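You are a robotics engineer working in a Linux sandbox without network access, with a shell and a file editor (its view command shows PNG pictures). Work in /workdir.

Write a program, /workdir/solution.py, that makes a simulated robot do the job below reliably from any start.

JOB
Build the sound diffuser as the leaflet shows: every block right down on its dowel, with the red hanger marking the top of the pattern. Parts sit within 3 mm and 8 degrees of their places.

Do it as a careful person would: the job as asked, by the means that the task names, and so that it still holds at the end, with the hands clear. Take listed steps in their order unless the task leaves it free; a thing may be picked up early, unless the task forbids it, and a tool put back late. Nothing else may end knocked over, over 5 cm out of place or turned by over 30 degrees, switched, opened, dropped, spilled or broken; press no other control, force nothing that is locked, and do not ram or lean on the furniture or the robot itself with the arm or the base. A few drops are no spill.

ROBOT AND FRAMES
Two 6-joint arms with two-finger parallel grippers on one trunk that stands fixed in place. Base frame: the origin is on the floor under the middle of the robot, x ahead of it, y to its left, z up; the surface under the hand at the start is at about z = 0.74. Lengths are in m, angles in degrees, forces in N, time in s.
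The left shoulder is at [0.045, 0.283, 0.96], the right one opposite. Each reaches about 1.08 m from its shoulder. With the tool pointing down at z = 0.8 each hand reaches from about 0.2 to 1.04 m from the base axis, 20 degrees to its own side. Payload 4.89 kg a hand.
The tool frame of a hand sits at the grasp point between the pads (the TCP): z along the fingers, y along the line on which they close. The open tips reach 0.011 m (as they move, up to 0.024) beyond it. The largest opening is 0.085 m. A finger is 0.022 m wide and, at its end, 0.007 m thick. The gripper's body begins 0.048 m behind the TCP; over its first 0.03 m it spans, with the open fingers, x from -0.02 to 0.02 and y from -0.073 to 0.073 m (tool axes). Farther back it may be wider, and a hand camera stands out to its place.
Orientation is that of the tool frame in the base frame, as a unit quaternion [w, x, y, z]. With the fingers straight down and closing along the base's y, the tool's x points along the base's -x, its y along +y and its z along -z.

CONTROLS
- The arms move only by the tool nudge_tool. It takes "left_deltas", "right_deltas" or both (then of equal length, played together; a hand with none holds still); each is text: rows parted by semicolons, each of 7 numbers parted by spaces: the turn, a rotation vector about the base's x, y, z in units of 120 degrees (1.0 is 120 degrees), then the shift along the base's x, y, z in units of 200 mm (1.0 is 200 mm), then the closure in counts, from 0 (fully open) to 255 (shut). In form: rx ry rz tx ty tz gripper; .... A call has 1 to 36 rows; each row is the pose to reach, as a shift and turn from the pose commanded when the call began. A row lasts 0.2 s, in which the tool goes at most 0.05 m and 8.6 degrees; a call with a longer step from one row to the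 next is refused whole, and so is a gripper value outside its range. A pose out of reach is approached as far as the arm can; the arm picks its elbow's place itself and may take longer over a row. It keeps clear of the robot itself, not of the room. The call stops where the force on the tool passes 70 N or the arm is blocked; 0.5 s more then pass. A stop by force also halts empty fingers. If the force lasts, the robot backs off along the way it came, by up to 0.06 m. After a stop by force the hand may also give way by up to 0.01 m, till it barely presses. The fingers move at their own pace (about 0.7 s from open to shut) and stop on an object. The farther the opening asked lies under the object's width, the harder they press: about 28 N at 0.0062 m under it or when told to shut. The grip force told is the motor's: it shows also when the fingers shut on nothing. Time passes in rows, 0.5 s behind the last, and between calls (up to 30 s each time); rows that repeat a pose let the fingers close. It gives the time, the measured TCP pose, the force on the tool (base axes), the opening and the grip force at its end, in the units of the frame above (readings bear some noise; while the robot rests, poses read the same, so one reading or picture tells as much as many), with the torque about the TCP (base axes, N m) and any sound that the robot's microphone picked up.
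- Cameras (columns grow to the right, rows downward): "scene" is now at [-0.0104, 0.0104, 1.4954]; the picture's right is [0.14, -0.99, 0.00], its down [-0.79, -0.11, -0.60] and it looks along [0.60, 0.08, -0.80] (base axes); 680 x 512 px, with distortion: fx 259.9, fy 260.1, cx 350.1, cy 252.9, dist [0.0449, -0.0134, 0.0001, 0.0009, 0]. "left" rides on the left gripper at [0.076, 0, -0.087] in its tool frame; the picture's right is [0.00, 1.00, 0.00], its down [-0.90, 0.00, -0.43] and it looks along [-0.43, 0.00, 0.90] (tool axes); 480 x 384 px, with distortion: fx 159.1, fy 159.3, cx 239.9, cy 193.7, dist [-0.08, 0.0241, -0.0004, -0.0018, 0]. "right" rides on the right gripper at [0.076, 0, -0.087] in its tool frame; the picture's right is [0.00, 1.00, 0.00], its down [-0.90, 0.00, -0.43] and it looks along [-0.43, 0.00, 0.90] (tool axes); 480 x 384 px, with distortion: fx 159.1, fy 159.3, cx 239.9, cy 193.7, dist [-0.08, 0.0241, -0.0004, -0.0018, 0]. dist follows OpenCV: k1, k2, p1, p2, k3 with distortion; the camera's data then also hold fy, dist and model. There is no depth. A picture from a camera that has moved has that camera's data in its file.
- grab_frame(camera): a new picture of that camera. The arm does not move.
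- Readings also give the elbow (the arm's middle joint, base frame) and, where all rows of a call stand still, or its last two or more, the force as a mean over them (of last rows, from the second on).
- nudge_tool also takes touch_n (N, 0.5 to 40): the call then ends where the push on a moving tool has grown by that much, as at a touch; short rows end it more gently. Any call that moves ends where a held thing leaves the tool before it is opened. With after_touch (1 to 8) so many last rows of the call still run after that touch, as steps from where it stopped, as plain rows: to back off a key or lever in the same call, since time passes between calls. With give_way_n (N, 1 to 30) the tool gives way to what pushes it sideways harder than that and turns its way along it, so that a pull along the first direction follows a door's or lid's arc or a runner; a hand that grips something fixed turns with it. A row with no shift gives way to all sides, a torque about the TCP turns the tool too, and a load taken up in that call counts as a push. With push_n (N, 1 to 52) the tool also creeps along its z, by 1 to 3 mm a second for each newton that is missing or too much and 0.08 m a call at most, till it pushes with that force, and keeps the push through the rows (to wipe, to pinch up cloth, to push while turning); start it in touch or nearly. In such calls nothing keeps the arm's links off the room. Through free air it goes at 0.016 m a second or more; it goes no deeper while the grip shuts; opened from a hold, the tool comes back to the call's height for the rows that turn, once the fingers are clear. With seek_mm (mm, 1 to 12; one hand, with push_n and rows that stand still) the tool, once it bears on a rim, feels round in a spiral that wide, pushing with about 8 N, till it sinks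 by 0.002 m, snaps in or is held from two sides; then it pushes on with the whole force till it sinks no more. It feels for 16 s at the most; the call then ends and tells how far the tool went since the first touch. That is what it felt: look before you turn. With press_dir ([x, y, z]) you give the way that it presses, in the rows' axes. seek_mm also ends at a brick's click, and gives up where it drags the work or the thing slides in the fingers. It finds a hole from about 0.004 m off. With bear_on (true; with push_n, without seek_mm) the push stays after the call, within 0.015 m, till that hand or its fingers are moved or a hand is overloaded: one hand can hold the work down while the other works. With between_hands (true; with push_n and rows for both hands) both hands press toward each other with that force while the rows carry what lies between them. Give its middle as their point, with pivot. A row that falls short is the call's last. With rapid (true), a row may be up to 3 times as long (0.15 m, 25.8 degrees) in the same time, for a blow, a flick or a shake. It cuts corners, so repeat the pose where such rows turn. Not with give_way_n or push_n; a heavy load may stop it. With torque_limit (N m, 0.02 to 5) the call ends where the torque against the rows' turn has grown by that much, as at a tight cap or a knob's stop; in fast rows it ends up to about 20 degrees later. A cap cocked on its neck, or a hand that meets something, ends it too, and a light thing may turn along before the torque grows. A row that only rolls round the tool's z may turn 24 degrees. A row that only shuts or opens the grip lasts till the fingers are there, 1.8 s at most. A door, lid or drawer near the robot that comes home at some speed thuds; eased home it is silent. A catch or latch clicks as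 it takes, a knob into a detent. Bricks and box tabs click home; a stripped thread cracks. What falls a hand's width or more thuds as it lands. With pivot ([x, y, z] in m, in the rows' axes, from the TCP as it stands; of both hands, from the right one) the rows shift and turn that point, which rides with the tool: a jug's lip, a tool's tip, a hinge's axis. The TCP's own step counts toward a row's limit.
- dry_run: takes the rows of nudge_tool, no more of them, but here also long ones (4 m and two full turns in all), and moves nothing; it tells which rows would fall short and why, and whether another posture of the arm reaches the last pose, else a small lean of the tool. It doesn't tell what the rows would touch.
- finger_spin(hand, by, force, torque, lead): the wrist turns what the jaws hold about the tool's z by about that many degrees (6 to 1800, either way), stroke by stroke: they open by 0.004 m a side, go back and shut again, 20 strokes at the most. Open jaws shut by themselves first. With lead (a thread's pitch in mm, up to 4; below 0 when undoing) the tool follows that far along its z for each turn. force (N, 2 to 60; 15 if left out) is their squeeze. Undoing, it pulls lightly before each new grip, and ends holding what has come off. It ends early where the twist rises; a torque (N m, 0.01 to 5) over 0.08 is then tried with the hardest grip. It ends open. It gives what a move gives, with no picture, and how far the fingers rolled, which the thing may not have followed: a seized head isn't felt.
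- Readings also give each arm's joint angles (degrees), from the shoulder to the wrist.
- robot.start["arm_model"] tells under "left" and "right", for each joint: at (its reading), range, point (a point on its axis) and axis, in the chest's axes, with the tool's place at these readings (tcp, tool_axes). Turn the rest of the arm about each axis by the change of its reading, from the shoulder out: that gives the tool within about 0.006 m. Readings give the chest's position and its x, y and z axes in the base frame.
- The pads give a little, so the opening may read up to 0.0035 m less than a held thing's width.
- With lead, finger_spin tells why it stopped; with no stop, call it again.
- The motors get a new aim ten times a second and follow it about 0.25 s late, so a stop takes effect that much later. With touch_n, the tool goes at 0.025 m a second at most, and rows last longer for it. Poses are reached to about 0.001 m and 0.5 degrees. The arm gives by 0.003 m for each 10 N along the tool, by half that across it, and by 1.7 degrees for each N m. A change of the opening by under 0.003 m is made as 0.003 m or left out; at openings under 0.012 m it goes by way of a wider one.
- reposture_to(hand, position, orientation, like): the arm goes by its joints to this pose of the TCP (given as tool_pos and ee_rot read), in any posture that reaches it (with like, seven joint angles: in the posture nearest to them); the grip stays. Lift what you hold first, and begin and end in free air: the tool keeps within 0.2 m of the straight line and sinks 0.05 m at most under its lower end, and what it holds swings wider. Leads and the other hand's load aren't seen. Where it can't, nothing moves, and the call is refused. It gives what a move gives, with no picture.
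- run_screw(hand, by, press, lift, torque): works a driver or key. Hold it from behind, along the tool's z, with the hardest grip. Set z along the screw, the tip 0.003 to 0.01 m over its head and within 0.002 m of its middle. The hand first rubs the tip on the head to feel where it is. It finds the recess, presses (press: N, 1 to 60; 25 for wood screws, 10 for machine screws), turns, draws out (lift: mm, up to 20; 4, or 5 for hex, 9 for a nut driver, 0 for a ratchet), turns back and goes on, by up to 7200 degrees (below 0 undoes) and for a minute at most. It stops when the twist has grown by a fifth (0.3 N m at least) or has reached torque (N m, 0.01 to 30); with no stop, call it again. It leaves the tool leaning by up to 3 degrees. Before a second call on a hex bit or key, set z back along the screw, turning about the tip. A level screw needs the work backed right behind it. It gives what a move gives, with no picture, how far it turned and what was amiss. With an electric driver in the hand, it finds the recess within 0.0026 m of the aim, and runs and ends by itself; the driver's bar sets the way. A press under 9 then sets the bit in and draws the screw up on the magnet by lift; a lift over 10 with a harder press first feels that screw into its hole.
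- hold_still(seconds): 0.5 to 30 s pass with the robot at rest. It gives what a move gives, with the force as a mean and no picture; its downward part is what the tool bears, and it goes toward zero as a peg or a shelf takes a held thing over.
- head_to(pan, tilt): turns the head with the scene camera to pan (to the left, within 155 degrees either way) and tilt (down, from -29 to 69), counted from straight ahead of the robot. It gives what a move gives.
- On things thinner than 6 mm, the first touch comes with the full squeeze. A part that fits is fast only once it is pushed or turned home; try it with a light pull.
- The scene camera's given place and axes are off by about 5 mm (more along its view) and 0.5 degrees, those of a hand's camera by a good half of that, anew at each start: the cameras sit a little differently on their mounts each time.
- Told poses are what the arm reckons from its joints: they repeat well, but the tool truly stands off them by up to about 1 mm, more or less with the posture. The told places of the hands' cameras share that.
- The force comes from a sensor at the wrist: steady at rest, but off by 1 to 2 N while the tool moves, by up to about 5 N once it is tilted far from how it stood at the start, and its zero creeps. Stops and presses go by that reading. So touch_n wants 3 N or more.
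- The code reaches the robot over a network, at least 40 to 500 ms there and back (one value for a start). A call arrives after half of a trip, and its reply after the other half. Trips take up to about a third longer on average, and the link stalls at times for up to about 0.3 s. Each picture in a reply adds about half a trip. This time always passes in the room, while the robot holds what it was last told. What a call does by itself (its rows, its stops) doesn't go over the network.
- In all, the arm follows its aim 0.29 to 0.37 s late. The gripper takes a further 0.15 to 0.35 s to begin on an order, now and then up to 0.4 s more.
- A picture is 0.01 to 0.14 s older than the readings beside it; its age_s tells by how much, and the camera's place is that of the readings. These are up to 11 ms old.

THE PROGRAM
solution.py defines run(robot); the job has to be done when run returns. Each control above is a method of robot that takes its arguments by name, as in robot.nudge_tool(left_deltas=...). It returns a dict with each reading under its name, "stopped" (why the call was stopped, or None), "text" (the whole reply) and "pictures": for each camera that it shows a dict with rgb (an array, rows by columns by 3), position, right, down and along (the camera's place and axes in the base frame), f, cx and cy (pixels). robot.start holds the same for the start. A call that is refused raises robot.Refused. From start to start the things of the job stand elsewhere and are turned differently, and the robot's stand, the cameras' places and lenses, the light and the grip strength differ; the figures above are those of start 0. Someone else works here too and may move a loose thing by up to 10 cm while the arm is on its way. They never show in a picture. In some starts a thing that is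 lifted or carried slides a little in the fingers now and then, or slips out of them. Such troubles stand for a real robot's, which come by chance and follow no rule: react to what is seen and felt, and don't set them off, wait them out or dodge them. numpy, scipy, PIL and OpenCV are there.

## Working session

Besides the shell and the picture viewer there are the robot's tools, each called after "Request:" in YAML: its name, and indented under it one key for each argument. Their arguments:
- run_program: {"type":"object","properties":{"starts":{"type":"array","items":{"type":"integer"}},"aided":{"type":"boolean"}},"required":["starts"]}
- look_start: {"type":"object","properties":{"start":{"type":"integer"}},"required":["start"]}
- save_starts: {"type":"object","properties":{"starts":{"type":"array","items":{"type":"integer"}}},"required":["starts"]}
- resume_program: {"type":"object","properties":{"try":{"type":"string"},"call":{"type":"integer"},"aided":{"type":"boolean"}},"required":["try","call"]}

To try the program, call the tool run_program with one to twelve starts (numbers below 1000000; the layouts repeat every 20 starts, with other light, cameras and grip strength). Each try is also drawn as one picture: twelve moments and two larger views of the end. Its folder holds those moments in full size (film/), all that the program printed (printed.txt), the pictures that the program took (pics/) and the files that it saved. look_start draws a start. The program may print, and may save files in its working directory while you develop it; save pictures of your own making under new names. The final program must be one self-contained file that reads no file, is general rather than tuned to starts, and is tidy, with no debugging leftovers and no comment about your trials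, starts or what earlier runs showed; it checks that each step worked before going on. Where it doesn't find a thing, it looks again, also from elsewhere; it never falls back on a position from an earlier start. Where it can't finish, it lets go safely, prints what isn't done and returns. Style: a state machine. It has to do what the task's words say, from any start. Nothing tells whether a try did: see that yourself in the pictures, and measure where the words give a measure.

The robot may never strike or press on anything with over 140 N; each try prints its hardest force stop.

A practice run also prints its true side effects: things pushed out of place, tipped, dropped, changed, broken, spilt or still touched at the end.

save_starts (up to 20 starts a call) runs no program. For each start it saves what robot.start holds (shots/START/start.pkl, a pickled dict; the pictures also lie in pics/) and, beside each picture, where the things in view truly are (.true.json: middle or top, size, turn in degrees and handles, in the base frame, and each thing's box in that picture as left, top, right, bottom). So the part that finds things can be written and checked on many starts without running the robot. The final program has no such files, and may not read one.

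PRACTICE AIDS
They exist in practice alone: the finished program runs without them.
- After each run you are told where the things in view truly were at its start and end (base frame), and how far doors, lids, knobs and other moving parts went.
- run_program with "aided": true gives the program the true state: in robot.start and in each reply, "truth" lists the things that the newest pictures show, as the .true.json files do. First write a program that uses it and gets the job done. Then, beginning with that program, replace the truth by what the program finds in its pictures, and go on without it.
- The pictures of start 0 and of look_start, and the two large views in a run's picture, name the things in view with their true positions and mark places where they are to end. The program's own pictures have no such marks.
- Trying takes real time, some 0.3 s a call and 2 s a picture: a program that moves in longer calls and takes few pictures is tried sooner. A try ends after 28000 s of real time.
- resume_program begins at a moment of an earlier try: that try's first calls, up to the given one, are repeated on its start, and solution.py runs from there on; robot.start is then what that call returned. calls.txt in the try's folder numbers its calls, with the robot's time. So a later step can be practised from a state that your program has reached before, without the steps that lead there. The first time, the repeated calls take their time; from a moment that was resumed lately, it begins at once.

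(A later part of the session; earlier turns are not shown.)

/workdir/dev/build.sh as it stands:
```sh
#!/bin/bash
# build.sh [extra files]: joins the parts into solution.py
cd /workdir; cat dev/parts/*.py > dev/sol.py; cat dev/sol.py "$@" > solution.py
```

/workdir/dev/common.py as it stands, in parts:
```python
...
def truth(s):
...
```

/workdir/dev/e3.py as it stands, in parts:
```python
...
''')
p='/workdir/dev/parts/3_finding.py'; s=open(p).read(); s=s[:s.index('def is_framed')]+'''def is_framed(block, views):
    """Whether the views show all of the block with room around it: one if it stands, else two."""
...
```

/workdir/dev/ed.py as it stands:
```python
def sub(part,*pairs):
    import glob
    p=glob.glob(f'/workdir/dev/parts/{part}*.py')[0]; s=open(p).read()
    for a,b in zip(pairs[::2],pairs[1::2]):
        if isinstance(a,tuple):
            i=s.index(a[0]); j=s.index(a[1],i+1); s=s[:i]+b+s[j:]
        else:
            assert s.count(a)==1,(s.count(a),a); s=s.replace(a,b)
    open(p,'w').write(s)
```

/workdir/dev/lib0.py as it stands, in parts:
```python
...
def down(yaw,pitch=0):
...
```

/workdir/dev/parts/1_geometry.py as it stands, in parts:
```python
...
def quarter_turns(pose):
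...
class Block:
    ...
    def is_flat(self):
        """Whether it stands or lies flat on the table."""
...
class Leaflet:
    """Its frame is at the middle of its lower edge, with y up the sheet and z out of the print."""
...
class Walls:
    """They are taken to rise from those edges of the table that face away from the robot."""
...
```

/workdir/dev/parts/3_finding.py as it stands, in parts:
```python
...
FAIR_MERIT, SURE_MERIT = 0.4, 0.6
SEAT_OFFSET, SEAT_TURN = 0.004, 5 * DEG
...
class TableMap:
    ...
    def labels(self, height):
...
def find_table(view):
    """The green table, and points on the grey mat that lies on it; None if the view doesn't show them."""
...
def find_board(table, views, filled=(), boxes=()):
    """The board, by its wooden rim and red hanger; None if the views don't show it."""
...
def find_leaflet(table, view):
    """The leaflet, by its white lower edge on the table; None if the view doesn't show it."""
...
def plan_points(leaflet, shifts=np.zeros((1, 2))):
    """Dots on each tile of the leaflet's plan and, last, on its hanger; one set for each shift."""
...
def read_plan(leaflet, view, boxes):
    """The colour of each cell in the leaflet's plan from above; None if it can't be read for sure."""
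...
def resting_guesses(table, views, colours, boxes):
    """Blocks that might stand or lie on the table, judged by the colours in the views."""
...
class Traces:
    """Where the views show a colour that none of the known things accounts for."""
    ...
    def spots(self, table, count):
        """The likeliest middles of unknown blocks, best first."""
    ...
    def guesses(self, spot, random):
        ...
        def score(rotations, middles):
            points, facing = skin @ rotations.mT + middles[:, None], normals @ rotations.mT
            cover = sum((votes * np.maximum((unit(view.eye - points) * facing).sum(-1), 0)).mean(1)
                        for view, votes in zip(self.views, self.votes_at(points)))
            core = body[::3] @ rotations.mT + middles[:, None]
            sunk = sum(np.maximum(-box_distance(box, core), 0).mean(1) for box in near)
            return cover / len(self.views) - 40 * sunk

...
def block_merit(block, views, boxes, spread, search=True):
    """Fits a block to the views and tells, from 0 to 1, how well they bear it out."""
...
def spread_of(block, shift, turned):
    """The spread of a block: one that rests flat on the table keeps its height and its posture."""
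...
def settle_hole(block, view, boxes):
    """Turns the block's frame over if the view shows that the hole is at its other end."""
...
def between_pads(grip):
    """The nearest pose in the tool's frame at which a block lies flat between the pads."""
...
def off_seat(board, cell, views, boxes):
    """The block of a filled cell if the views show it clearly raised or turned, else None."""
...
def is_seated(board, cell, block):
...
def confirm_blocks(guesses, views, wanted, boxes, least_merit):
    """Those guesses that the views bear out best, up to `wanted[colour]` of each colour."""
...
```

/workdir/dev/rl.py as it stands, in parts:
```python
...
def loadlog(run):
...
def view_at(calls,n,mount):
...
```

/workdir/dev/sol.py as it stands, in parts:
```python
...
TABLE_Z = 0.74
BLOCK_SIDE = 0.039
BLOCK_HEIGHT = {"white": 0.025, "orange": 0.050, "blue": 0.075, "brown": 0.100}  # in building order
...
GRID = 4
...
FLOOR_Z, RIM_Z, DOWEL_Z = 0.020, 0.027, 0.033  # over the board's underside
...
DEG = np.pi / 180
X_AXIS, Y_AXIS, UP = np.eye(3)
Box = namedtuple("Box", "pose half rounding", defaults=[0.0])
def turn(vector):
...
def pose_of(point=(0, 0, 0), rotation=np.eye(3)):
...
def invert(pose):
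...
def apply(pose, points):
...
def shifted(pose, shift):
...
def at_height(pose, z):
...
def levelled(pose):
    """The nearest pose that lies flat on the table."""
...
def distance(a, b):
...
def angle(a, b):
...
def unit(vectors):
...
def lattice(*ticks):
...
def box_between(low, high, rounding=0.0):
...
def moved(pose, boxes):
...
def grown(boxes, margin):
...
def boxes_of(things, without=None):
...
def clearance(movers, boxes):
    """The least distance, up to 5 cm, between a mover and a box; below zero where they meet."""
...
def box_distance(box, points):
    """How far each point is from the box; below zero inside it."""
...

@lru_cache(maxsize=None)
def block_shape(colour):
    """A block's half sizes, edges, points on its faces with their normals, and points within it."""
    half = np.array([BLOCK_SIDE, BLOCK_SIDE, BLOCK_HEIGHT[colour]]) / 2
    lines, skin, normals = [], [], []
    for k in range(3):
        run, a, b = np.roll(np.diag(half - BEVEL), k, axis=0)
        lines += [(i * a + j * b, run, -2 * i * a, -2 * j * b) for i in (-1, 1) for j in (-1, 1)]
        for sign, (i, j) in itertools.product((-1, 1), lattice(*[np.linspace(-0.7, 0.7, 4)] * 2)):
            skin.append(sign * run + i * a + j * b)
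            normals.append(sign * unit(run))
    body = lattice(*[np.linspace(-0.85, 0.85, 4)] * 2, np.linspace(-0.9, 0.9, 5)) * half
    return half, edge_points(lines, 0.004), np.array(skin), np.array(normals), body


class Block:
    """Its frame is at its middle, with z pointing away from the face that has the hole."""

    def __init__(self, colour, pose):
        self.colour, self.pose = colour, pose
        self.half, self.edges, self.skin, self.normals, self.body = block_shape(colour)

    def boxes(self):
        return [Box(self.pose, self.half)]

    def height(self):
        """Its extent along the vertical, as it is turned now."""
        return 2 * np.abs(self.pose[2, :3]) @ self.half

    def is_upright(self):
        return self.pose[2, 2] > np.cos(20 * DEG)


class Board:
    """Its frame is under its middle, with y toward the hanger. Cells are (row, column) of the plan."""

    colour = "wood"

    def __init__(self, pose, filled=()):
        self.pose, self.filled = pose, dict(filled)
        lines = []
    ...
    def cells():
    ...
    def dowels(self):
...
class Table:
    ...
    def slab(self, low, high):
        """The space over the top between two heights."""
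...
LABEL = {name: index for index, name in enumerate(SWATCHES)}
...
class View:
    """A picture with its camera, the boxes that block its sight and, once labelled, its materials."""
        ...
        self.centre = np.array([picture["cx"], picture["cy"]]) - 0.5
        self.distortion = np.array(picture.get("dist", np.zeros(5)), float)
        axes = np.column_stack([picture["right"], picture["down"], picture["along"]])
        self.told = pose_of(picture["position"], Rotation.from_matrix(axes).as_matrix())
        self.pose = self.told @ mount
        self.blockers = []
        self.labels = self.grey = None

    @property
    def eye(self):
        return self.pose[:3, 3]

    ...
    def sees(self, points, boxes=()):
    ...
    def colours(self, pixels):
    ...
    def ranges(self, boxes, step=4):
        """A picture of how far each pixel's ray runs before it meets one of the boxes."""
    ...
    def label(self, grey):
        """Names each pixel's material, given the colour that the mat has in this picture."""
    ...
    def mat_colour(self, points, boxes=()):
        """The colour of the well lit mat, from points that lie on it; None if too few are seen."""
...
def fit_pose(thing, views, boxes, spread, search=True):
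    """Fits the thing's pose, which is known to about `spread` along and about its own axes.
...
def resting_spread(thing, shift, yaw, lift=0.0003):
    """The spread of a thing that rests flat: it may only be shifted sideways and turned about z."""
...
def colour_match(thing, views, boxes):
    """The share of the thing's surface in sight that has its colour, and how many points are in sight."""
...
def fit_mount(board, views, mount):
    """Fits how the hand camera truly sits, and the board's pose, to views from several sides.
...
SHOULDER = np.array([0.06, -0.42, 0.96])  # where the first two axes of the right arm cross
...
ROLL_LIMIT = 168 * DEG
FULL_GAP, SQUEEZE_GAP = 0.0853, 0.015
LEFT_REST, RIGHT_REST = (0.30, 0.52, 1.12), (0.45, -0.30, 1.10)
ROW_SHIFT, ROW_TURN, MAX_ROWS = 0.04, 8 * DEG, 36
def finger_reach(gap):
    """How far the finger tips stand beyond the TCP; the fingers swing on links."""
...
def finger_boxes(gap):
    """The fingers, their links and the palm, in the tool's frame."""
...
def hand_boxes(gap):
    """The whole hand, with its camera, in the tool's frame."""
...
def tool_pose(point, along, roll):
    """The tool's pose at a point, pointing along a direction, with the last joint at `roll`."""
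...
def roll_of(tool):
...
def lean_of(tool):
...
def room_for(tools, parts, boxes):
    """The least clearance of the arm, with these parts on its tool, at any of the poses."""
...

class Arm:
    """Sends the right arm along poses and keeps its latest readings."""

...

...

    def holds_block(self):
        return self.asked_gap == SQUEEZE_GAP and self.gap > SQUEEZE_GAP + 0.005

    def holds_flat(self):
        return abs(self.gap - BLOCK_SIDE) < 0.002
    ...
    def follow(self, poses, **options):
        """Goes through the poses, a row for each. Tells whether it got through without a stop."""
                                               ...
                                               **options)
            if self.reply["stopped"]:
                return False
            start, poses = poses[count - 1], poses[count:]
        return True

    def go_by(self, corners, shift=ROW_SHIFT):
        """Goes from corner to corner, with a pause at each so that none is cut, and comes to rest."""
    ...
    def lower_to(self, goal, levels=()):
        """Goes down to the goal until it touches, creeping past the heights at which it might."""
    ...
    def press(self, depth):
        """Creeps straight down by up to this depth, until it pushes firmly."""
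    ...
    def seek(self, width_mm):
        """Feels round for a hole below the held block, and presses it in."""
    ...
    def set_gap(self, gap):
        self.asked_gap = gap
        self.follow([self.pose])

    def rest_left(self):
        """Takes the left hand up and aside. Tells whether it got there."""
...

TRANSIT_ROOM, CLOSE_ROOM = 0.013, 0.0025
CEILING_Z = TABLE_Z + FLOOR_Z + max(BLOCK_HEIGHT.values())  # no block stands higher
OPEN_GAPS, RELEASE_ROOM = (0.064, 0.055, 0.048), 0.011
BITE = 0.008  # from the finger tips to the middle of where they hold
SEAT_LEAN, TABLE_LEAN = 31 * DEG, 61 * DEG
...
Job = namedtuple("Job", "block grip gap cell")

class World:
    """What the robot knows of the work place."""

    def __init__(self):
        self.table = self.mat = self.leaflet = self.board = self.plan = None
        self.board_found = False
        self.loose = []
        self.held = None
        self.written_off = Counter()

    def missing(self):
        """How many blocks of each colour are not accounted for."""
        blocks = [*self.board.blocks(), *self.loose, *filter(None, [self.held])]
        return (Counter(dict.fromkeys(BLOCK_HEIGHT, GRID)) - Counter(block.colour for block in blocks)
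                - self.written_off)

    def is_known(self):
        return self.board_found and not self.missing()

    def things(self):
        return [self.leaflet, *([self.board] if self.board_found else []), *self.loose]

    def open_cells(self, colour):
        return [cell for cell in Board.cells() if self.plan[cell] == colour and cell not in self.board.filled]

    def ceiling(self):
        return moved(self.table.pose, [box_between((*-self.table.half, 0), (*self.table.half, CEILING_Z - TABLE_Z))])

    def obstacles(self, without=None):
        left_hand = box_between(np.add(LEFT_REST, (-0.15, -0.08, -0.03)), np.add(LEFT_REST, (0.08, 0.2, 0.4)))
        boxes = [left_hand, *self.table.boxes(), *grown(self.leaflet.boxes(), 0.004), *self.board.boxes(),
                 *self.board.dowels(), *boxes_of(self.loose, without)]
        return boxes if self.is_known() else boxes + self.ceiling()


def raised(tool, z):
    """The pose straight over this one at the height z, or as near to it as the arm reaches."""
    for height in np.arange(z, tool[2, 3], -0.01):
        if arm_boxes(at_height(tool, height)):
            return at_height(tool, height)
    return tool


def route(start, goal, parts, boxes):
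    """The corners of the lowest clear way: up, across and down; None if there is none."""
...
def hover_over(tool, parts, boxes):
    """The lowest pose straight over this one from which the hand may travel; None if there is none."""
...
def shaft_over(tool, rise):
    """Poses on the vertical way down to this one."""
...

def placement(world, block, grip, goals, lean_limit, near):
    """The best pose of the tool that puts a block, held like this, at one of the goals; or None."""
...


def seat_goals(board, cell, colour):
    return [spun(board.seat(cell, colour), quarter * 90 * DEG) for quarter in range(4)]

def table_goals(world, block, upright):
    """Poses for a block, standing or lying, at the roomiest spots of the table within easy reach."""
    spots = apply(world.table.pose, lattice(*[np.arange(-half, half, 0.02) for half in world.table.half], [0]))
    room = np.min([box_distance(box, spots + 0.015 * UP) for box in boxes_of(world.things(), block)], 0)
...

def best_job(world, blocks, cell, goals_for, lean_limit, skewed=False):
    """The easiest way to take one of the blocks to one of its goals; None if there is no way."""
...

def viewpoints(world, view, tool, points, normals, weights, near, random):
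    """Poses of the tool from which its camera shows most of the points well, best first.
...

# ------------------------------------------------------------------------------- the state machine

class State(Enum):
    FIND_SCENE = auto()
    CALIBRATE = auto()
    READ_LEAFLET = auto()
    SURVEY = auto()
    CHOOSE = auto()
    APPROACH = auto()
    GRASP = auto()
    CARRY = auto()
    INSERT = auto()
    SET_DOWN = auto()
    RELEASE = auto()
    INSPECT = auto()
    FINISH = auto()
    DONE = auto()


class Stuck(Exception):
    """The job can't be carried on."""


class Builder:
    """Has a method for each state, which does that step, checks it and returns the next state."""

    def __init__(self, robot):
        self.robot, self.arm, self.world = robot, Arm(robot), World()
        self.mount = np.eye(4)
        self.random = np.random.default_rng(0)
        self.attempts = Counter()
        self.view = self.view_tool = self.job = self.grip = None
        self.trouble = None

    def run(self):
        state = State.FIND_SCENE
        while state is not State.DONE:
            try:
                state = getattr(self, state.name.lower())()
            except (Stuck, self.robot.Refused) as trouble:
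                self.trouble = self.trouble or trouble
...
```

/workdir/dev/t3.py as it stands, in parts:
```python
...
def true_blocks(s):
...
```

```bash
cd /workdir/dev; cat > e4.py <<'EOF'
from ed import sub
p='/workdir/dev/parts/3_finding.py'; s=open(p).read(); s=s.replace('rotations.mT','rotations.swapaxes(1, 2)'); open(p,'w').write(s)
sub('4',('class Arm:','    @property'),'''class Slipped(Exception):
    """What the hand held has left the fingers."""


class Arm:
    """Sends the right arm along poses and keeps its latest readings."""

    def __init__(self, robot):
        self.robot, self.reply = robot, robot.start
        self.asked_gap, self.loaded = self.gap, False

''',
'''    def holds_block(self):
        return self.asked_gap == SQUEEZE_GAP and self.gap > SQUEEZE_GAP + 0.005

''','',
'''            if self.reply["stopped"]:
                return False
''','''            if self.loaded and self.gap < EMPTY_GAP:
                self.loaded = False
                raise Slipped
            if self.reply["stopped"]:
                return False
''',
'FULL_GAP, SQUEEZE_GAP = 0.0853, 0.015','FULL_GAP, EMPTY_GAP, SQUEEZE_GAP = 0.0853, 0.020, 0.015',
'''        self.asked_gap = gap
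        self.follow([self.pose])
''','''        self.asked_gap, self.loaded = gap, False
        self.follow([self.pose])

    def squeeze(self):
        """Shuts the fingers, and tells whether there is something between them."""
        self.set_gap(SQUEEZE_GAP)
        self.loaded = self.gap > EMPTY_GAP
        return self.loaded
''')
sub('5',('class World:','def raised'),'''class World:
    """What the robot knows of the work place."""

    def __init__(self):
        self.table = self.walls = self.mat = self.leaflet = self.board = self.plan = None
        self.board_found = False
        self.loose = []
        self.held = None
        self.written_off = Counter()
        self.failed_grasps = []

    def missing(self):
        """How many blocks of each colour are not accounted for."""
        blocks = [*self.board.blocks(), *self.loose, *filter(None, [self.held])]
        return (Counter(dict.fromkeys(BLOCK_HEIGHT, GRID)) - Counter(block.colour for block in blocks)
                - self.written_off)

    def is_known(self):
        return self.board_found and not self.missing()

    def things(self):
        return [self.leaflet, *([self.board] if self.board_found else []), *self.loose]

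    def strays(self):
        """The loose blocks that lie on the board or against it."""
        return [block for block in self.loose if clearance(block.boxes(), self.board.boxes()) < 0.002]

    def open_cells(self, colour):
        return [cell for cell in Board.cells() if self.plan[cell] == colour and cell not in self.board.filled]

    def ceiling(self):
        """The space that an unknown block may take up, on the table or on top of the board."""
        pile = max([DOWEL_Z] + [FLOOR_Z + BLOCK_HEIGHT[colour] for colour in self.board.filled.values()])
        over_board = [box_between((-0.11, -0.11, 0), (0.11, 0.11, pile + BLOCK_HEIGHT[colour]))
                      for colour in self.missing()]
        return self.table.slab(0, CEILING_Z - TABLE_Z) + moved(self.board.pose, over_board)

    def obstacles(self, without=None):
        left_hand = box_between(np.add(LEFT_REST, (-0.15, -0.08, -0.03)), np.add(LEFT_REST, (0.08, 0.2, 0.4)))
        boxes = [left_hand, *grown(self.leaflet.boxes(), 0.002), *self.board.dowels(),
                 *boxes_of([self.table, self.walls, self.board, *self.loose], without)]
        return boxes if self.is_known() else boxes + self.ceiling()

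    def find_blocks(self, views, random):
        """Adds the missing blocks that the views show. Returns a spot where another may be, or None."""
        few = self.missing().total() <= 3
        resting = resting_guesses(self.table, views, self.missing(), boxes_of(self.things()))
        self.loose += confirm_blocks(resting, views, self.missing(), boxes_of(self.things()),
                                     SURE_MERIT if few else FAIR_MERIT)
        if not few:
            return None
        guesses, clues = [block for block in resting if block not in self.loose], []
        for colour in self.missing():
            alike = [block for block in self.loose + self.board.blocks() if block.colour == colour]
            traces = Traces(colour, views, boxes_of([self.table, self.walls, *self.things()]),
                            boxes_of([self.walls, self.leaflet, *alike]))
            for spot in traces.spots(self.table, 2):
                clues.append(spot)
                guesses += traces.guesses(spot, random) if len(views) > 1 else []
        self.loose += confirm_blocks(guesses, views, self.missing(), boxes_of(self.things()),
                                     SURE_MERIT if len(views) < 3 else FAIR_MERIT)
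        return next((spot for spot in clues
                     if all(box_distance(box, spot) > 0.01 for box in boxes_of(self.loose))), None)


''',
('@lru_cache(maxsize=None)\ndef grips','def placement'),'''@lru_cache(maxsize=None)
def grips(colour, awkward):
    """The ways to hold a block, each as a cost and the block's pose in the tool's frame.

    The plain ways take it well in by two sides; the awkward ones by two corners, or just at an edge.
    """
    top = BLOCK_HEIGHT[colour] / 2
    depth = min(0.020, top + 0.0005)
    found = []
    for yaw, tilt in itertools.product(range(0, 360, 15), np.arange(-180, 180, 7.5) * DEG):
        rotation = turn(yaw * DEG * UP) @ turn((np.pi + tilt) * Y_AXIS)
        along, steep, flat = rotation[:, 2], abs(np.cos(tilt)), abs(np.sin(tilt))
        end = -np.sign(along[2]) * UP
        near_end = (top - depth + BITE * steep + 0.011 * flat) * end
        edge = top * end - BLOCK_SIDE / 2 * unit(along * (1, 1, 0))
        at_edge = min(steep, flat) > 0.35 and yaw % 90 == 0
        for cost, bite, suits in ((0, near_end / 3, flat > 0.45), (0, near_end, steep > 0.55),
                                  (0.2, edge + 0.013 * along, at_edge), (0.4, edge + 0.007 * along, at_edge)):
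            cost += 0.8 * abs(np.sin(2 * yaw * DEG))
            if suits and (cost > 0.01) == awkward:
                tool = pose_of(bite - (finger_reach(BLOCK_SIDE) - BITE) * along, rotation)
                found.append((cost, invert(tool)))
    return found


def opening_for(world, block, grip):
    """The best opening with which the hand gets down to this grip, and the room that it then has."""
    tool, boxes = block.pose @ invert(grip), world.obstacles(without=block)
    shaft = shaft_over(tool, max(CEILING_Z + 0.05 - tool[2, 3], 0.05))
    best = None, LEAST_ROOM
    if room_for(shaft, hand_boxes(BLOCK_SIDE), boxes) < LEAST_ROOM:
        return best
    for gap in OPEN_GAPS:
        room = min(room_for(shaft, hand_boxes(gap), boxes + block.boxes()), 0.01)
        if room > best[1]:
            best = gap, room
    return best


''',
'TRANSIT_ROOM, CLOSE_ROOM = 0.013, 0.0025','TRANSIT_ROOM, CLOSE_ROOM, LEAST_ROOM = 0.013, 0.0025, 0.0005',
('def seat_goals','def table_goals'),'',
'spots = apply(world.table.pose, lattice(*[np.arange(-half, half, 0.02) for half in world.table.half], [0]))','spots = world.table.spots(0.02, 0, [0])',
('def best_job','def viewpoints'),'''def best_job(world, blocks, cell, goals_for, awkward=False):
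    """The easiest way to take one of the blocks to one of its goals; None if there is no way."""
    lean_limit, options = SEAT_LEAN if cell else TABLE_LEAN, []
    for block in blocks:
        goals = goals_for(block)
        verticals = np.array([goal[2, :3] for goal in goals]).reshape(-1, 3)
        for cost, grip in grips(block.colour, awkward):
            tool = block.pose @ invert(grip)
            goal_lean = np.arccos(np.clip(np.max(-verticals @ grip[2, :3], initial=-1), -1, 1))
            if lean_of(tool) < TABLE_LEAN and goal_lean < lean_limit and abs(tool[2, 1]) < 0.75:
                failures = sum(distance(tool, other) < 0.02 and angle(tool, other) < 10 * DEG
                               for other in world.failed_grasps)
                cost += np.hypot(lean_of(tool), goal_lean) + 0.02 * abs(roll_of(tool)) + 0.15 * failures
                options.append((cost, block, grip, tool, goals))
    best, least = None, np.inf
    for cost, block, grip, tool, goals in sorted(options, key=lambda option: option[0]):
        if cost >= least:
            break
        gap, room = opening_for(world, block, grip)
        cost += 25 * (0.01 - room) + 200 * max(CLOSE_ROOM - room, 0)
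        if (room > (LEAST_ROOM if awkward else CLOSE_ROOM) and cost < least
                and placement(world, block, grip, goals, lean_limit, tool) is not None
                and hover_over(tool, hand_boxes(gap), world.obstacles() + world.ceiling()) is not None):
            best, least = Job(block, grip, gap, cell), cost
    return best


def next_job(world, colour):
    """Clears the board of strays; then seats a block of this colour or, failing that, makes way for one."""
    def stand(block):
        return table_goals(world, block, upright=True)

    def lay(block):
        return table_goals(world, block, upright=False)

    def seat(cell):
        return lambda block: quarter_turns(world.board.seat(cell, colour)) if block.is_upright() else []

    strays, blocks = world.strays(), [block for block in world.loose if block.colour == colour]
    hindrances = [other for other in world.loose if other not in blocks
                  and min(distance(other.pose, block.pose) for block in blocks) < 0.11]
    choices = [(strays, None, goals, awkward) for awkward in (False, True) for goals in (stand, lay)]
    choices += [(blocks, cell, seat(cell)) for cell in world.open_cells(colour)]
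    choices += [(blocks, None, stand), (blocks, None, lay), (hindrances, None, stand),
                (blocks, None, stand, True), (blocks, None, lay, True)]
    return next(filter(None, (best_job(world, *choice) for choice in choices)), None)


''')
open('/workdir/dev/parts/6_machine.py','w').write('''# ------------------------------------------------------------------------------- the state machine

class State(Enum):
    FIND_SCENE = auto()
    CALIBRATE = auto()
    SURVEY = auto()
    READ_LEAFLET = auto()
    CHOOSE = auto()
    APPROACH = auto()
    GRASP = auto()
    CARRY = auto()
    INSERT = auto()
    SET_DOWN = auto()
    RELEASE = auto()
    RECOVER = auto()
    INSPECT = auto()
    FINISH = auto()
    DONE = auto()


class Stuck(Exception):
    """The job can't be carried on."""


class Builder:
    """Has a method for each state, which does that step, checks it and returns the next state."""

    def __init__(self, robot):
        self.robot, self.arm, self.world = robot, Arm(robot), World()
        self.mount = np.eye(4)
        self.random = np.random.default_rng(0)
        self.attempts = Counter()
        self.view = self.view_tool = None
        self.job = self.grip = None
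        self.failed_inserts = 0
        self.clue = None
        self.needs_inspection = False
        self.trouble = None

    def run(self):
        state = State.FIND_SCENE
        while state is not State.DONE:
            try:
                state = getattr(self, state.name.lower())()
            except Slipped:
                state = State.RECOVER
            except Exception as trouble:  # whatever ends the job, the hand has to let go safely
                self.trouble = self.trouble or trouble
                state = State.DONE if state is State.FINISH else State.FINISH
        self.report()

    def report(self):
        board = self.world.board
        if self.trouble:
            print(f"Stopped: {self.trouble}.")
        undone = [cell for cell in Board.cells() if not board or cell not in board.filled]
        if undone:
            print(f"Not done: no block is right down on the dowels (row, column) {undone}.")
        else:
            print("Done: all blocks are on their dowels.")

    def count(self, what, limit):
        """Counts an attempt at something, and gives up after too many."""
        self.attempts[what] += 1
        if self.attempts[what] > limit:
            raise Stuck(f"could not {what}")

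    # ------------------------------------------------------------------------------------ moving

    def parts(self):
        """The hand and what it holds, in the tool's frame."""
        if self.world.held:
            return hand_boxes(self.arm.gap) + [Box(self.grip, self.world.held.half)]
        return hand_boxes(max(self.arm.gap, self.arm.asked_gap))

    def obstacles(self):
        """What to keep clear of on the way; an empty hand stays over wherever a block may be put."""
        return self.world.obstacles() + ([] if self.world.held else self.world.ceiling())

    def travel(self, goal):
        """Goes to the goal by a clear way. Tells whether it got there."""
        corners = None if goal is None else route(self.arm.pose, goal, self.parts(), self.obstacles())
        return bool(corners) and self.arm.go_by(corners, 0.025 if self.world.held else ROW_SHIFT)

    def hover(self, tool):
        """Goes to the lowest free pose straight over this one. Tells whether it got there."""
        return self.travel(hover_over(tool, self.parts(), self.obstacles()))

    def target(self):
        """The pose of the tool, nearest to its present one, at which the held block is seated."""
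        seats = quarter_turns(self.world.board.seat(self.job.cell, self.world.held.colour))
        return min((seat @ invert(self.grip) for seat in seats), key=lambda tool: angle(tool, self.arm.pose))

    # ----------------------------------------------------------------------------------- looking

    def picture(self):
        """A labelled view from the hand's camera."""
        view = View(self.robot.grab_frame(camera="right")["pictures"]["right"], self.mount)
        view.blockers = moved(self.arm.pose, finger_boxes(self.arm.gap))
        load = moved(self.arm.pose, [Box(self.grip, self.world.held.half)]) if self.world.held else []
        grey = view.mat_colour(self.world.mat, boxes_of(self.world.things()) + load)
        if grey is None:
            grey = self.view.grey if self.view else np.median(view.rgb, (0, 1))
        view.label(grey)
        self.view, self.view_tool = view, self.arm.pose
        return view

    def look(self, focus=None):
        """Takes a picture, forgets things that aren't where they were, and refits those near the focus."""
        view, world = self.picture(), self.world
        if world.held:
            self.check_grip(view)
            view.blockers += world.held.boxes()
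            view.labels[np.isfinite(view.ranges(world.held.boxes()))] = LABEL["unseen"]
        for block in list(world.loose):
            boxes = boxes_of(world.things(), block)
            if focus is not None and distance(block.pose, focus) < 0.13:
                trial, shift = copy(block), 0.002 if block.is_flat() else 0.0007
                if block_merit(trial, [view], boxes, spread_of(block, shift, shift / 0.04)) > 0.5:
                    block.pose = trial.pose
                    settle_hole(block, view, boxes)
            match, count = colour_match(block, [view], boxes)
            if count >= 12 and match < 0.3:
                world.loose.remove(block)
        if world.board_found:
            match, count = colour_match(world.board, [view], boxes_of(world.loose + world.board.blocks()))
            world.board_found = count < 50 or match > 0.25
        return view

    def look_for(self, points, normals, weights, near):
        """Goes to where the camera shows the points best, and looks; None if it can't get there."""
        poses = viewpoints(self.world, self.view, self.view_tool, points, normals, weights, near, self.random)
        for pose in poses[:40]:
            if self.travel(pose):
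                return self.look()
        return None

    def look_at(self, spot, bearing):
        """Looks at the surroundings of a spot from close by, from about this side."""
        points = spot + lattice(*[np.linspace(-0.07, 0.07, 5)] * 2, [0, 0.03])
        side = unit(UP + 0.7 * turn(bearing * UP)[:, 0])
        return self.look_for(points, side, np.ones(len(points)), 0.22)

    def fit_board(self, views):
        """Refits the board to views from close by. Tells whether it is about where it was."""
        world = self.world
        trial = Board(levelled(world.board.pose))
        support, count = fit_pose(trial, views, boxes_of(world.loose + world.board.blocks()),
                                  resting_spread(trial, 0.002, 0.7 * DEG, 0.0006))
        if count > 25:
            world.board_found = support > 0.5
            world.board.pose = trial.pose if world.board_found else world.board.pose
        return world.board_found

    def check_grip(self, view):
        """Fits how the block sits in the fingers: as before, slid up or down, or swivelled."""
        block, boxes = self.world.held, boxes_of(self.world.things())
        expected, across = self.arm.pose @ self.grip, np.abs(self.grip[1, :3]) > 0.99
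        options = [(0, 0.0004, 0.15 * DEG, 0), (0, 0.006, 8 * DEG, 0.12)]
        options += [(slide, 0.001, 0.3 * DEG, 0.06) for slide in np.arange(-0.018, 0.0121, 0.002)]
        best = FAIR_MERIT, expected
        for slide, shift, turned, handicap in options:
            block.pose = shifted(expected, slide * UP)
            spread = np.r_[np.where(across, 0.0003, shift), np.where(across | ~across.any(), turned, 0.15 * DEG)]
            support, _ = fit_pose(block, [view], boxes, spread, search=turned > DEG)
            if support - handicap > best[0]:
                best = support - handicap, block.pose
        block.pose = best[1]
        self.note_grip(block)

    def note_grip(self, block):
        grip = invert(self.arm.pose) @ block.pose
        self.grip = between_pads(grip) if self.arm.holds_flat() else grip
        block.pose = self.arm.pose @ self.grip

    def seat_error(self):
        """Looks how far the held block is from its seat; infinite if the board isn't there."""
        if not self.fit_board([self.look()]):
            return np.full(3, np.inf)
        return (self.arm.pose - self.target())[:3, 3]

    def check_seat(self, cell, views):
        """Counts the block of this cell as loose again if it isn't right on its dowel."""
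        block = off_seat(self.world.board, cell, views, boxes_of(self.world.loose))
        if block:
            print(f"The {block.colour} block on dowel {cell} doesn't sit right.")
            del self.world.board.filled[cell]
            self.world.loose.append(block)

    # ------------------------------------------------------------------------------------ states

    def find_scene(self):
        """Takes the hands out of the head camera's way and finds the table, the board and the leaflet."""
        world, arm = self.world, self.arm
        self.count("find the table, the board and the leaflet", 6)
        aside = tool_pose(np.array(RIGHT_REST), -UP, 0)
        if not (arm.rest_left() and arm.go_by([at_height(arm.pose, max(arm.pose[2, 3], aside[2, 3])), aside])):
            return State.FIND_SCENE
        view = View(self.robot.grab_frame(camera="scene")["pictures"]["scene"])
        found = find_table(view)
        if found:
            world.table, world.mat = found
            world.walls = Walls(world.table)
            world.board, world.leaflet = find_board(world.table, [view]), find_leaflet(world.table, view)
            world.board_found = bool(world.board and world.leaflet)
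            if world.board_found:
                return State.CALIBRATE
        self.robot.head_to(pan=self.random.uniform(-25, 25), tilt=self.random.uniform(35, 60))
        return State.FIND_SCENE

    def calibrate(self):
        """Looks at the board from several sides to learn how the hand's camera truly sits."""
        world, views = self.world, []
        self.count("calibrate the hand's camera on the board", 4)
        for roll, height in ((0, 0.17), (-100, 0.05), (0, 0.05), (100, 0.05)):
            point = np.r_[world.board.pose[:2, 3], CEILING_Z + height]
            for retreat in (0, 0.05, 0.1):
                if self.travel(tool_pose(point + retreat * unit(SHOULDER - point), -UP, roll * DEG)):
                    views.append(self.picture())
                    break
        board = find_board(world.table, views) if len(views) > 2 else None
        mount, support = fit_mount(board, views, self.mount) if board else (None, 0)
        if support < 0.7:
            return State.FIND_SCENE
        self.mount, world.board = mount, board
        fit_pose(world.leaflet, views, [], [0.012, 0.012, 0.012, DEG, DEG, 1.5 * DEG])
        fit_pose(world.walls, views, world.leaflet.boxes(), resting_spread(world.walls, 0.008, 0.5 * DEG, 1e-5))
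        return State.SURVEY

    def survey(self):
        """Looks wherever there is a clue or most is still unseen, until everything is found."""
        world, views = self.world, []
        self.count("keep track of the parts", 60)
        points = world.table.spots(0.03, 0.045, [0.04])
        weights = 1.0 * (box_distance(world.leaflet.boxes()[0], points) > 0.02)
        for number in range(16):
            if self.clue is None or number % 5 > 2:
                view = self.look_for(points, UP, weights, 0.45)
            else:
                view = self.look_at(self.clue, np.pi + 2.2 * number)
            if view is None:
                continue
            views = [*views[-3:], view]
            weights = weights * np.where(view.sees(points, boxes_of(world.things())), 0.1, 1)
            if not world.board_found:
                board = find_board(world.table, views, world.board.filled, boxes_of(world.loose))
                world.board, world.board_found = board or world.board, bool(board)
            self.clue = world.find_blocks(views, self.random) if world.board_found else None
            if world.is_known():
                break
        if not world.board_found:
            raise Stuck("could not find the board")
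        world.written_off += world.missing()
        self.clue = None
        return State.CARRY if world.held else State.CHOOSE if world.plan else State.READ_LEAFLET

    def read_leaflet(self):
        """Reads from the leaflet's plan which colour goes on which dowel."""
        world = self.world
        self.count("read the leaflet", 8)
        points = plan_points(world.leaflet, lattice(*[(-0.015, 0.015)] * 2))[:, :, 4].reshape(-1, 3)
        view = self.look_for(points, world.leaflet.pose[:3, 2], np.ones(len(points)), 0.2)
        if view:
            fit_pose(world.leaflet, [view], boxes_of(world.loose), [0.004, 0.004, 0.004, *[0.5 * DEG] * 3])
            world.plan = read_plan(world.leaflet, view, boxes_of(world.loose))
        return State.CHOOSE if world.plan else State.READ_LEAFLET

    def choose(self):
        """Plans the next move of a block, keeping to the leaflet's order of colours."""
        world = self.world
        if self.trouble:
            return State.FINISH
        if not world.is_known():
            return State.SURVEY
        for block in world.strays():
            for cell in world.open_cells(block.colour):
                if is_seated(world.board, cell, block):
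                    world.board.filled[cell] = block.colour
                    world.loose.remove(block)
        if self.needs_inspection and not world.strays():
            return State.INSPECT
        if not world.loose:
            return State.FINISH
        colour = min((block.colour for block in world.loose), key=BLOCK_HEIGHT.get)
        self.count(f"set the {colour} blocks", 40)
        self.job = next_job(world, colour)
        if self.job:
            return State.APPROACH
        self.count(f"get a grip on a {colour} block", 4)
        strays = world.strays()
        world.loose = [block for block in world.loose if block.colour != colour and block not in strays]
        return State.SURVEY

    def approach(self):
        """Goes over the block, and looks whether it is still there and can be taken as planned."""
        world, (block, grip, gap, _) = self.world, self.job
        self.arm.asked_gap, expected = gap, block.pose
        if not self.hover(block.pose @ invert(grip)):
            world.failed_grasps.append(block.pose @ invert(grip))
            return State.CHOOSE
        view = self.look(focus=block.pose)
        boxes = boxes_of(world.things(), block)
        if block in world.loose and block_merit(copy(block), [view], boxes, spread_of(block, 0.001, DEG)) < 0.35:
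            world.loose.remove(block)
        if not world.is_known() or distance(block.pose, expected) > 0.01 or angle(block.pose, expected) > 15 * DEG:
            return State.CHOOSE
        self.arm.asked_gap = opening_for(world, block, grip)[0] or gap
        return State.GRASP if opening_for(world, block, grip)[0] else State.CHOOSE

    def grasp(self):
        """Goes down round the block, shuts the fingers on it and fits how it sits in them."""
        world, arm, block = self.world, self.arm, self.job.block
        tool, opening = block.pose @ invert(self.job.grip), arm.asked_gap
        world.loose.remove(block)
        if arm.lower_to(tool) and arm.squeeze():
            view = self.picture()
            self.note_grip(block)
            spread = spread_of(block, 0.002, (1 if arm.holds_flat() else 8) * DEG)
            if block_merit(block, [view], boxes_of(world.things()), spread) > 0.25:
                world.held, self.failed_inserts = block, 0
                self.note_grip(block)
                return State.CARRY
        arm.set_gap(opening)
        world.failed_grasps.append(tool)
        self.clue = block.pose[:3, 3]
        return State.SURVEY

    def carry(self):
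        """Takes the block over its dowel, and looks there at the board and at the block."""
        world, cell, block = self.world, self.job.cell, self.world.held
        if not world.is_known():
            return State.SURVEY
        if cell is None or not self.arm.holds_flat() or self.failed_inserts > 2:
            return State.SET_DOWN
        self.count(f"set a block on dowel {cell}", 20)
        seats = quarter_turns(world.board.seat(cell, block.colour))
        tool = placement(world, block, self.grip, seats, SEAT_LEAN, self.arm.pose)
        if tool is None:
            return State.SET_DOWN
        if self.hover(tool) and self.fit_board([self.look()]):
            if world.is_known() and np.linalg.norm((self.target() - tool)[:2, 3]) < 0.006:
                return State.INSERT
        return State.CARRY

    def insert(self):
        """Lowers the block between its neighbours onto the dowel, until it is right down."""
        arm, cell, tool = self.arm, self.job.cell, self.target()
        ledges = [0, DOWEL_Z - FLOOR_Z]
        ledges += [BLOCK_HEIGHT[colour] for other, colour in self.world.board.filled.items()
                   if np.abs(np.subtract(other, cell)).max() == 1]
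        arm.lower_to(tool, tool[2, 3] + np.array(ledges))
        height = arm.pose[2, 3] - tool[2, 3]
        if height < 0.02:
            arm.press(height + 0.01)
        error = self.seat_error()
        if error[2] > SEAT_OFFSET and np.hypot(*error[:2]) < 0.0025:
            arm.seek(3)
            error = self.seat_error()
        if np.linalg.norm(error) < SEAT_OFFSET:
            return State.RELEASE
        self.failed_inserts += 1
        return State.CARRY

    def set_down(self):
        """Puts the block on a free spot of the table, standing if it can."""
        world, arm, block = self.world, self.arm, self.world.held
        self.count("set a block down", 60)
        self.job = self.job._replace(cell=None)
        for upright in (True, False):
            tool = placement(world, block, self.grip, table_goals(world, block, upright), TABLE_LEAN, arm.pose)
            if tool is not None:
                break
        else:
            raise Stuck("found no place to set a block down")
        goal = tool @ self.grip
        if not self.hover(tool):
            return State.CARRY
        self.look()
        tool = goal @ invert(self.grip)
        if not world.is_known() or angle(tool, arm.pose) > 5 * DEG:
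            return State.CARRY
        arm.lower_to(shifted(tool, -0.008 * UP), [tool[2, 3]])
        if arm.pose[2, 3] > tool[2, 3] + 0.012:
            self.clue = goal[:3, 3]
            return State.SURVEY
        block.pose = goal
        return State.RELEASE

    def release(self):
        """Lets go, rises and looks whether the block has stayed where it was put."""
        world, cell, block = self.world, self.job.cell, self.world.held
        self.arm.set_gap(self.arm.gap + RELEASE_ROOM)
        world.held = None
        if cell:
            world.board.filled[cell] = block.colour
        else:
            world.loose.append(block)
        self.hover(self.arm.pose)
        view = self.look(focus=None if cell else block.pose)
        if cell and self.fit_board([view]):
            self.check_seat(cell, [view])
        self.needs_inspection |= not world.loose
        return State.CHOOSE

    def recover(self):
        """Notes that the block has slipped out: it has to be found, and may have hit others."""
        print(f"The {self.world.held.colour} block has slipped out of the fingers.")
        self.world.held, self.needs_inspection = None, True
        self.clue = np.r_[self.arm.pose[:2, 3], TABLE_Z + 0.03]
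        self.arm.set_gap(OPEN_GAPS[0])
        return State.SURVEY

    def inspect(self):
        """Looks at the board from three sides, whether each block on it sits right."""
        world = self.world
        self.count("keep the blocks on the board in place", 25)
        middle = world.board.pose[:3, 3] + DOWEL_Z * UP
        views = [view for view in (self.look_at(middle, side * DEG) for side in (140, 260, 20)) if view]
        if world.is_known() and self.fit_board(views):
            for cell in list(world.board.filled):
                self.check_seat(cell, views)
            self.needs_inspection = False
            world.written_off.clear()
        return State.CHOOSE

    def finish(self):
        """Puts down anything that is still held, and takes the hand clear."""
        world, arm = self.world, self.arm
        self.attempts["finish"] += 1
        if world.held and self.attempts["finish"] == 1:
            return State.SET_DOWN
        if world.held:
            arm.lower_to(at_height(arm.pose, TABLE_Z))
        if arm.loaded:
            arm.set_gap(arm.gap + RELEASE_ROOM)
            world.held = None
        if not (world.board and world.leaflet and self.travel(tool_pose(np.array(RIGHT_REST), -UP, 0))):
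            arm.go_by([raised(arm.pose, RIGHT_REST[2])])
        return State.DONE


def run(robot):
    Builder(robot).run()
''')
EOF
python3 e4.py
cat > rec.py <<'EOF'


# ---- development only: records replies and states
import pickle, time, traceback, io, contextlib
class _Rec:
    def __init__(s, robot):
        s._r = robot; s.Refused = robot.Refused; s.start = robot.start; s.log = []
        s._keep('start', {}, robot.start)
    def _keep(s, name, kw, rep):
        r = {k: v for k, v in rep.items() if k not in ('pictures', 'text')}
        r['pictures'] = {c: {**p, 'rgb': cv2.imencode('.png', p['rgb'])[1]} for c, p in (rep.get('pictures') or {}).items()}
        s.log.append(('call', name, kw, r))
    def __getattr__(s, name):
        def f(**kw):
            rep = getattr(s._r, name)(**kw); s._keep(name, kw, rep); return rep
        return f
def _snap(b):
    w = b.world
    return dict(board=w.board and (w.board.pose.copy(), dict(w.board.filled), w.board_found), loose=[(x.colour, x.pose.copy()) for x in w.loose],
                held=w.held and w.held.colour, grip=b.grip, tool=b.arm.pose, cell=b.job and b.job.cell, mount=b.mount, clock=b.arm.reply['clock'],
                table=w.table and (w.table.pose, w.table.half), walls=w.walls and w.walls.pose, leaflet=w.leaflet and w.leaflet.pose, mat=w.mat, plan=w.plan,
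                job=b.job and (b.job.block.colour, b.job.block.pose, b.job.grip, b.job.gap), grey=b.view and b.view.grey)
_hook = lambda b: None
def run(robot):
    rec = _Rec(robot); b = Builder(rec); t0 = time.time(); tb = []
    _hook(b)
    def wrap(st):
        f = getattr(b, st.name.lower())
        def g():
            c = time.process_time(); r = 'ERROR'
            try:
                r = f(); return r
            except Slipped: r = State.RECOVER; raise
            except Exception: tb.append(traceback.format_exc()[-700:]); raise
            finally: rec.log.append(('state', st.name, getattr(r, 'name', r), dict(_snap(b), cpu=time.process_time() - c, rt=time.time() - t0)))
        setattr(b, st.name.lower(), g)
    for st in State:
        if st is not State.DONE: wrap(st)
    out = io.StringIO()
    try:
        with contextlib.redirect_stdout(out): b.run()
    finally:
        open('out.txt', 'w').write(out.getvalue() + '\n'.join(tb)); pickle.dump(rec.log, open('log.pkl', 'wb'))
    print(out.getvalue().splitlines()[-1][-200:], [t[-250:] for t in tb[:1]], 'real %.0fs' % (time.time() - t0), 'calls', sum(x[0] == 'call' for x in rec.log))
EOF
./build.sh dev/rec.py; python3 -m pyflakes sol.py 2>&1 | head; python3 --version
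cat > t6.py <<'EOF'
from t3 import *
FIX={8:(1.0292,-0.031,42.7),9:(0.955,-0.045,30)}
for s in map(int,sys.argv[1:] or range(20)):
    v=View(load(s)['pictures']['scene']); w=World(); w.table,w.mat=find_table(v); w.leaflet=find_leaflet(w.table,v); w.walls=Walls(w.table)
    th=truth(s)[0]; w.board=Board(pose_of([*(np.array(th['centre'])-turn(th['yaw']*DEG*UP)@[0,.014,0])[:2],.74],turn(th['yaw']*DEG*UP))); w.board_found=True
    if s==8:
        w8=pickle.load(open('/tmp/w8.pkl','rb')); w.leaflet.pose=w8.leaflet.pose; w.walls.pose=shifted(w8.table.pose,[.02,-.004,0]); w.walls.slabs=Walls(w8.table).slabs
    w.loose=true_blocks(s)
    ex=confirm_blocks(resting_guesses(w.table,[v],w.missing(),boxes_of(w.things())),[v],w.missing(),boxes_of(w.things()),.4) if s not in FIX else [Block('brown',pose_of([*FIX[s][:2],.79],turn(FIX[s][2]*DEG*UP)))]; w.loose+=ex; w.written_off=w.missing()
    P='blue white brown orange brown orange white blue white blue orange brown orange brown blue white'.split(); w.plan=dict(zip(Board.cells(),P))
    out=[]; t0=time.time(); cur=tool_pose(np.array(RIGHT_REST),-UP,0)
    for it in range(30):
        col=next((c for c in BLOCK_HEIGHT if any(b.colour==c for b in w.loose)),None)
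        if not col: break
        j=next_job(w,col)
        if not j: out.append('STUCK '+col+str([b.pose[:2,3].round(3) for b in w.loose if b.colour==col])); break
        room=opening_for(w,j.block,j.grip)[1]
        t=j.block.pose@invert(j.grip); h=hover_over(t,hand_boxes(j.gap),w.obstacles()+w.ceiling()); r=h is not None and route(cur,h,hand_boxes(j.gap),w.obstacles()+w.ceiling())
        w.loose.remove(j.block); w.held=j.block; parts=hand_boxes(.039)+[Box(j.grip,j.block.half)]
        p=placement(w,j.block,j.grip,quarter_turns(w.board.seat(j.cell,col)) if j.cell else table_goals(w,j.block,True),TABLE_LEAN,t)
        h2=hover_over(p,parts,w.obstacles()); r2=h2 is not None and route(t,h2,parts,w.obstacles()); w.held=None; cur=p
        if j.cell: w.board.filled[j.cell]=col
        else: j.block.pose=p@j.grip; w.loose.append(j.block)
        out.append(j.block.colour[:2]+('' if j.cell else '>T'+str((j.grip[:3,3]*1e3).round()))+('%d'%round(lean_of(t)/DEG) if lean_of(t)>.05 else '')+('' if j.gap==.064 else 'g%d'%(j.gap*1e3))+('' if room>.004 else 'r%.1f'%(room*1e3))+('' if r else '!R1')+('' if r2 else '!R2')+('v' if r and len(r)>3 else '')+('V' if r2 and len(r2)>3 else '')+('' if abs(j.grip[1,:3]).max()>.99 else 'skew%.0f'%(np.arccos(abs(j.grip[1,:3]).max())/DEG)))
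    print(s,len(ex),dict(w.written_off),'%.1fs'%(time.time()-t0),' '.join(out))
EOF
python3 t6.py
```

```text
python3.13: No module named pyflakes
Python 3.13.15
0 1 {} 2.3s wh wh wh wh or or or or bl bl blg55 bl8r3.7 br br br br15
1 1 {} 2.2s wh wh wh wh or or or or bl bl bl bl br br br br15
2 1 {} 2.1s wh wh wh wh or or or or bl bl bl bl br br br br8
3 1 {} 2.2s wh wh wh wh or or or or bl bl bl bl br br br8 br30
4 1 {} 2.5s wh wh wh wh or or or7g48r3.3 or>T[15.  0. 27.]52g48r2.6 or bl bl bl bl br br br br23
5 1 {} 2.1s wh wh wh whg55 or or or or bl bl bl bl br br br br23
6 1 {} 2.1s wh wh wh wh or or or or bl bl bl bl br br br br>T[26.  0. 49.]38 br
7 1 {} 2.1s wh wh wh whg55 or or or org55 bl bl bl bl br br br br8
8 1 {} 2.7s wh wh wh wh or or or or bl bl bl8g48 bl15 br br br br>T[15.  0. 60.]38g48r1.1 br
9 1 {} 2.0s wh wh wh wh or or or org48r3.3 bl bl bl bl br br br br23g55
10 1 {} 1.9s wh wh wh wh or or or or8g48r3.8 bl bl bl bl br br br br
11 1 {} 2.0s wh wh wh wh or or or or bl bl bl bl br br br br7
12 1 {} 2.0s wh wh wh wh or or or or bl bl bl bl br br br br
13 0 {'brown': 1} 1.9s wh wh wh wh or or or or bl bl bl bl8 br br br
14 1 {} 2.0s wh wh wh wh or or or or bl bl bl bl br br br br
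15 1 {} 2.0s wh wh wh wh or or or or bl bl bl bl7g55 br br br br
16 1 {} 2.2s wh wh wh wh or or org55 org48 bl bl bl bl br br br br
17 1 {} 2.2s wh wh wh wh or or or org55 bl bl blg55 bl15 br br br br
18 1 {} 2.0s wh wh wh wh or or or or bl bl bl bl br br br br
19 0 {'brown': 1} 2.0s wh wh wh whg55 or or or or15 bl bl bl bl br br br
```

```bash
cd /workdir/dev; cat > e5.py <<'EOF'
from ed import sub
sub('6','''                trial, shift = copy(block), 0.002 if block.is_flat() else 0.0007
                if block_merit(trial, [view], boxes, spread_of(block, shift, shift / 0.04)) > 0.5:''','''                trial = copy(block)
                if block_merit(trial, [view], boxes, spread_of(block, 0.002, 3 * DEG)) > 0.5:''',
'''        self.arm.asked_gap = opening_for(world, block, grip)[0] or gap
        return State.GRASP if opening_for(world, block, grip)[0] else State.CHOOSE
''','''        gap, _ = opening_for(world, block, grip)
        if gap is None:
            return State.CHOOSE
        self.arm.asked_gap = gap
        return State.GRASP
''')
EOF
python3 e5.py; ./build.sh dev/rec.py
cat > t16.py <<'EOF'
from rl import *
import glob
class R: pass
errs=[]; t0=time.time()
for run in sorted(glob.glob('/workdir/runs/00[89]*')):
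    calls,states=loadlog(run.split('/')[-1]); out=[]
    for i,(n,s,nx,d) in enumerate(states):
        if s=='CARRY' and calls[n][0]=='grab_frame' and d['held'] and n>states[i-1][0]:
            r=R(); r.start=[c[2] for c in calls[:n] if 'right_tool_pos' in c[2]][-1]
            b=Builder(r); b.mount=d['mount']; w=b.world; w.board=Board(d['board'][0],d['board'][1]); w.board_found=True; w.leaflet=Leaflet(pose_of((5,5,0)))
            w.loose=[Block(*x) for x in d['loose']]; b.grip=g0=states[i-1][3]['grip']; w.held=Block(d['held'],b.arm.pose@g0)
            v=view_at(calls,n,b.mount); v.label(np.array([110,110,110.])); b.check_grip(v)
            c=w.held.pose[:3,3]; tr=min((np.array(t['centre']) for t in calls[n][2]['truth']),key=lambda x:np.linalg.norm(x-c))
            old=(b.arm.pose@d['grip'])[:3,3]
            if np.linalg.norm(tr-c)<.03:
                errs.append(np.r_[c-tr,old-tr]*1e3)
                if np.linalg.norm(c-tr)>.0018 or distance(g0,b.grip)>.002: out.append('%d %s slide %.1f err %s old %.1f'%(n,d['held'],distance(g0,b.grip)*1e3,((c-tr)*1e3).round(1),np.linalg.norm(old-tr)*1e3))
    print(run[-8:],out)
e=np.array(errs); print(len(e),e.mean(0).round(2),e.std(0).round(2),time.time()-t0)
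EOF
python3 t16.py
```

```text
_start12 ['129 blue slide 2.2 err [ 0.5  0.4 -0.3] old 1.0']
_start10 ['61 white slide 4.5 err [-0.3 -0.2 -0.9] old 1.3']
_start13 []
_start14 []
9_start2 ['24 white slide 10.7 err [ 0.5  0.1 -3.1] old 7.8', '30 white slide 9.4 err [ 0.2  0.  -1.7] old 1.3', '55 white slide 7.2 err [ 0.6 -1.  -1.9] old 2.1', '57 white slide 0.1 err [ 0.1 -0.9 -1.6] old 1.8', '196 brown slide 3.5 err [ 0.3 -0.2 -2.2] old 2.5']
9_start4 ['40 white slide 2.7 err [-0.4  0.5  0.1] old 1.1', '131 blue slide 2.3 err [-0.2 -0.4  0.8] old 0.8', '176 brown slide 4.2 err [-0.2 -0.1 -0.6] old 0.7']
9_start6 []
9_start8 ['40 white slide 1.2 err [-0.7 -0.7  1.6] old 0.6']
9_start9 ['169 blue slide 3.2 err [-0.1 -1.3  0.6] old 2.0']
138 [-0.12 -0.08 -0.15 -0.12 -0.08 -0.05] [0.46 0.6  0.67 0.45 0.6  0.92] 20.94643259048462
```

```bash
cd /workdir/dev; cat > drops.py <<'EOF'


def _hook(b):
    """Practice only: lets the block fall over the board now and then, to exercise the recovery."""
    rng = np.random.default_rng(int(b.arm.pose[0, 3] * 1e4)); insert = b.insert; n = [0]
    def g():
        if n[0] < 9 and rng.random() < 0.4:
            goal = shifted(b.arm.pose, np.r_[rng.normal(0, 0.035, 2), 0])
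            if b.hover(shifted(goal, (rng.uniform(0, 0.03) - 0.01) * UP)):
                n[0] += 1
                b.arm.loaded = False; b.arm.asked_gap = 0.05
                way = np.r_[rng.normal(0, 0.008, 2), 0.004] * (rng.random() < 0.6)
                b.arm.follow([shifted(b.arm.pose, way * k) for k in range(1, 6)])
                raise Slipped
            return State.CARRY
        return insert()
    b.insert = g
EOF
./build.sh dev/rec.py dev/drops.py
```

```text
(no output)
```

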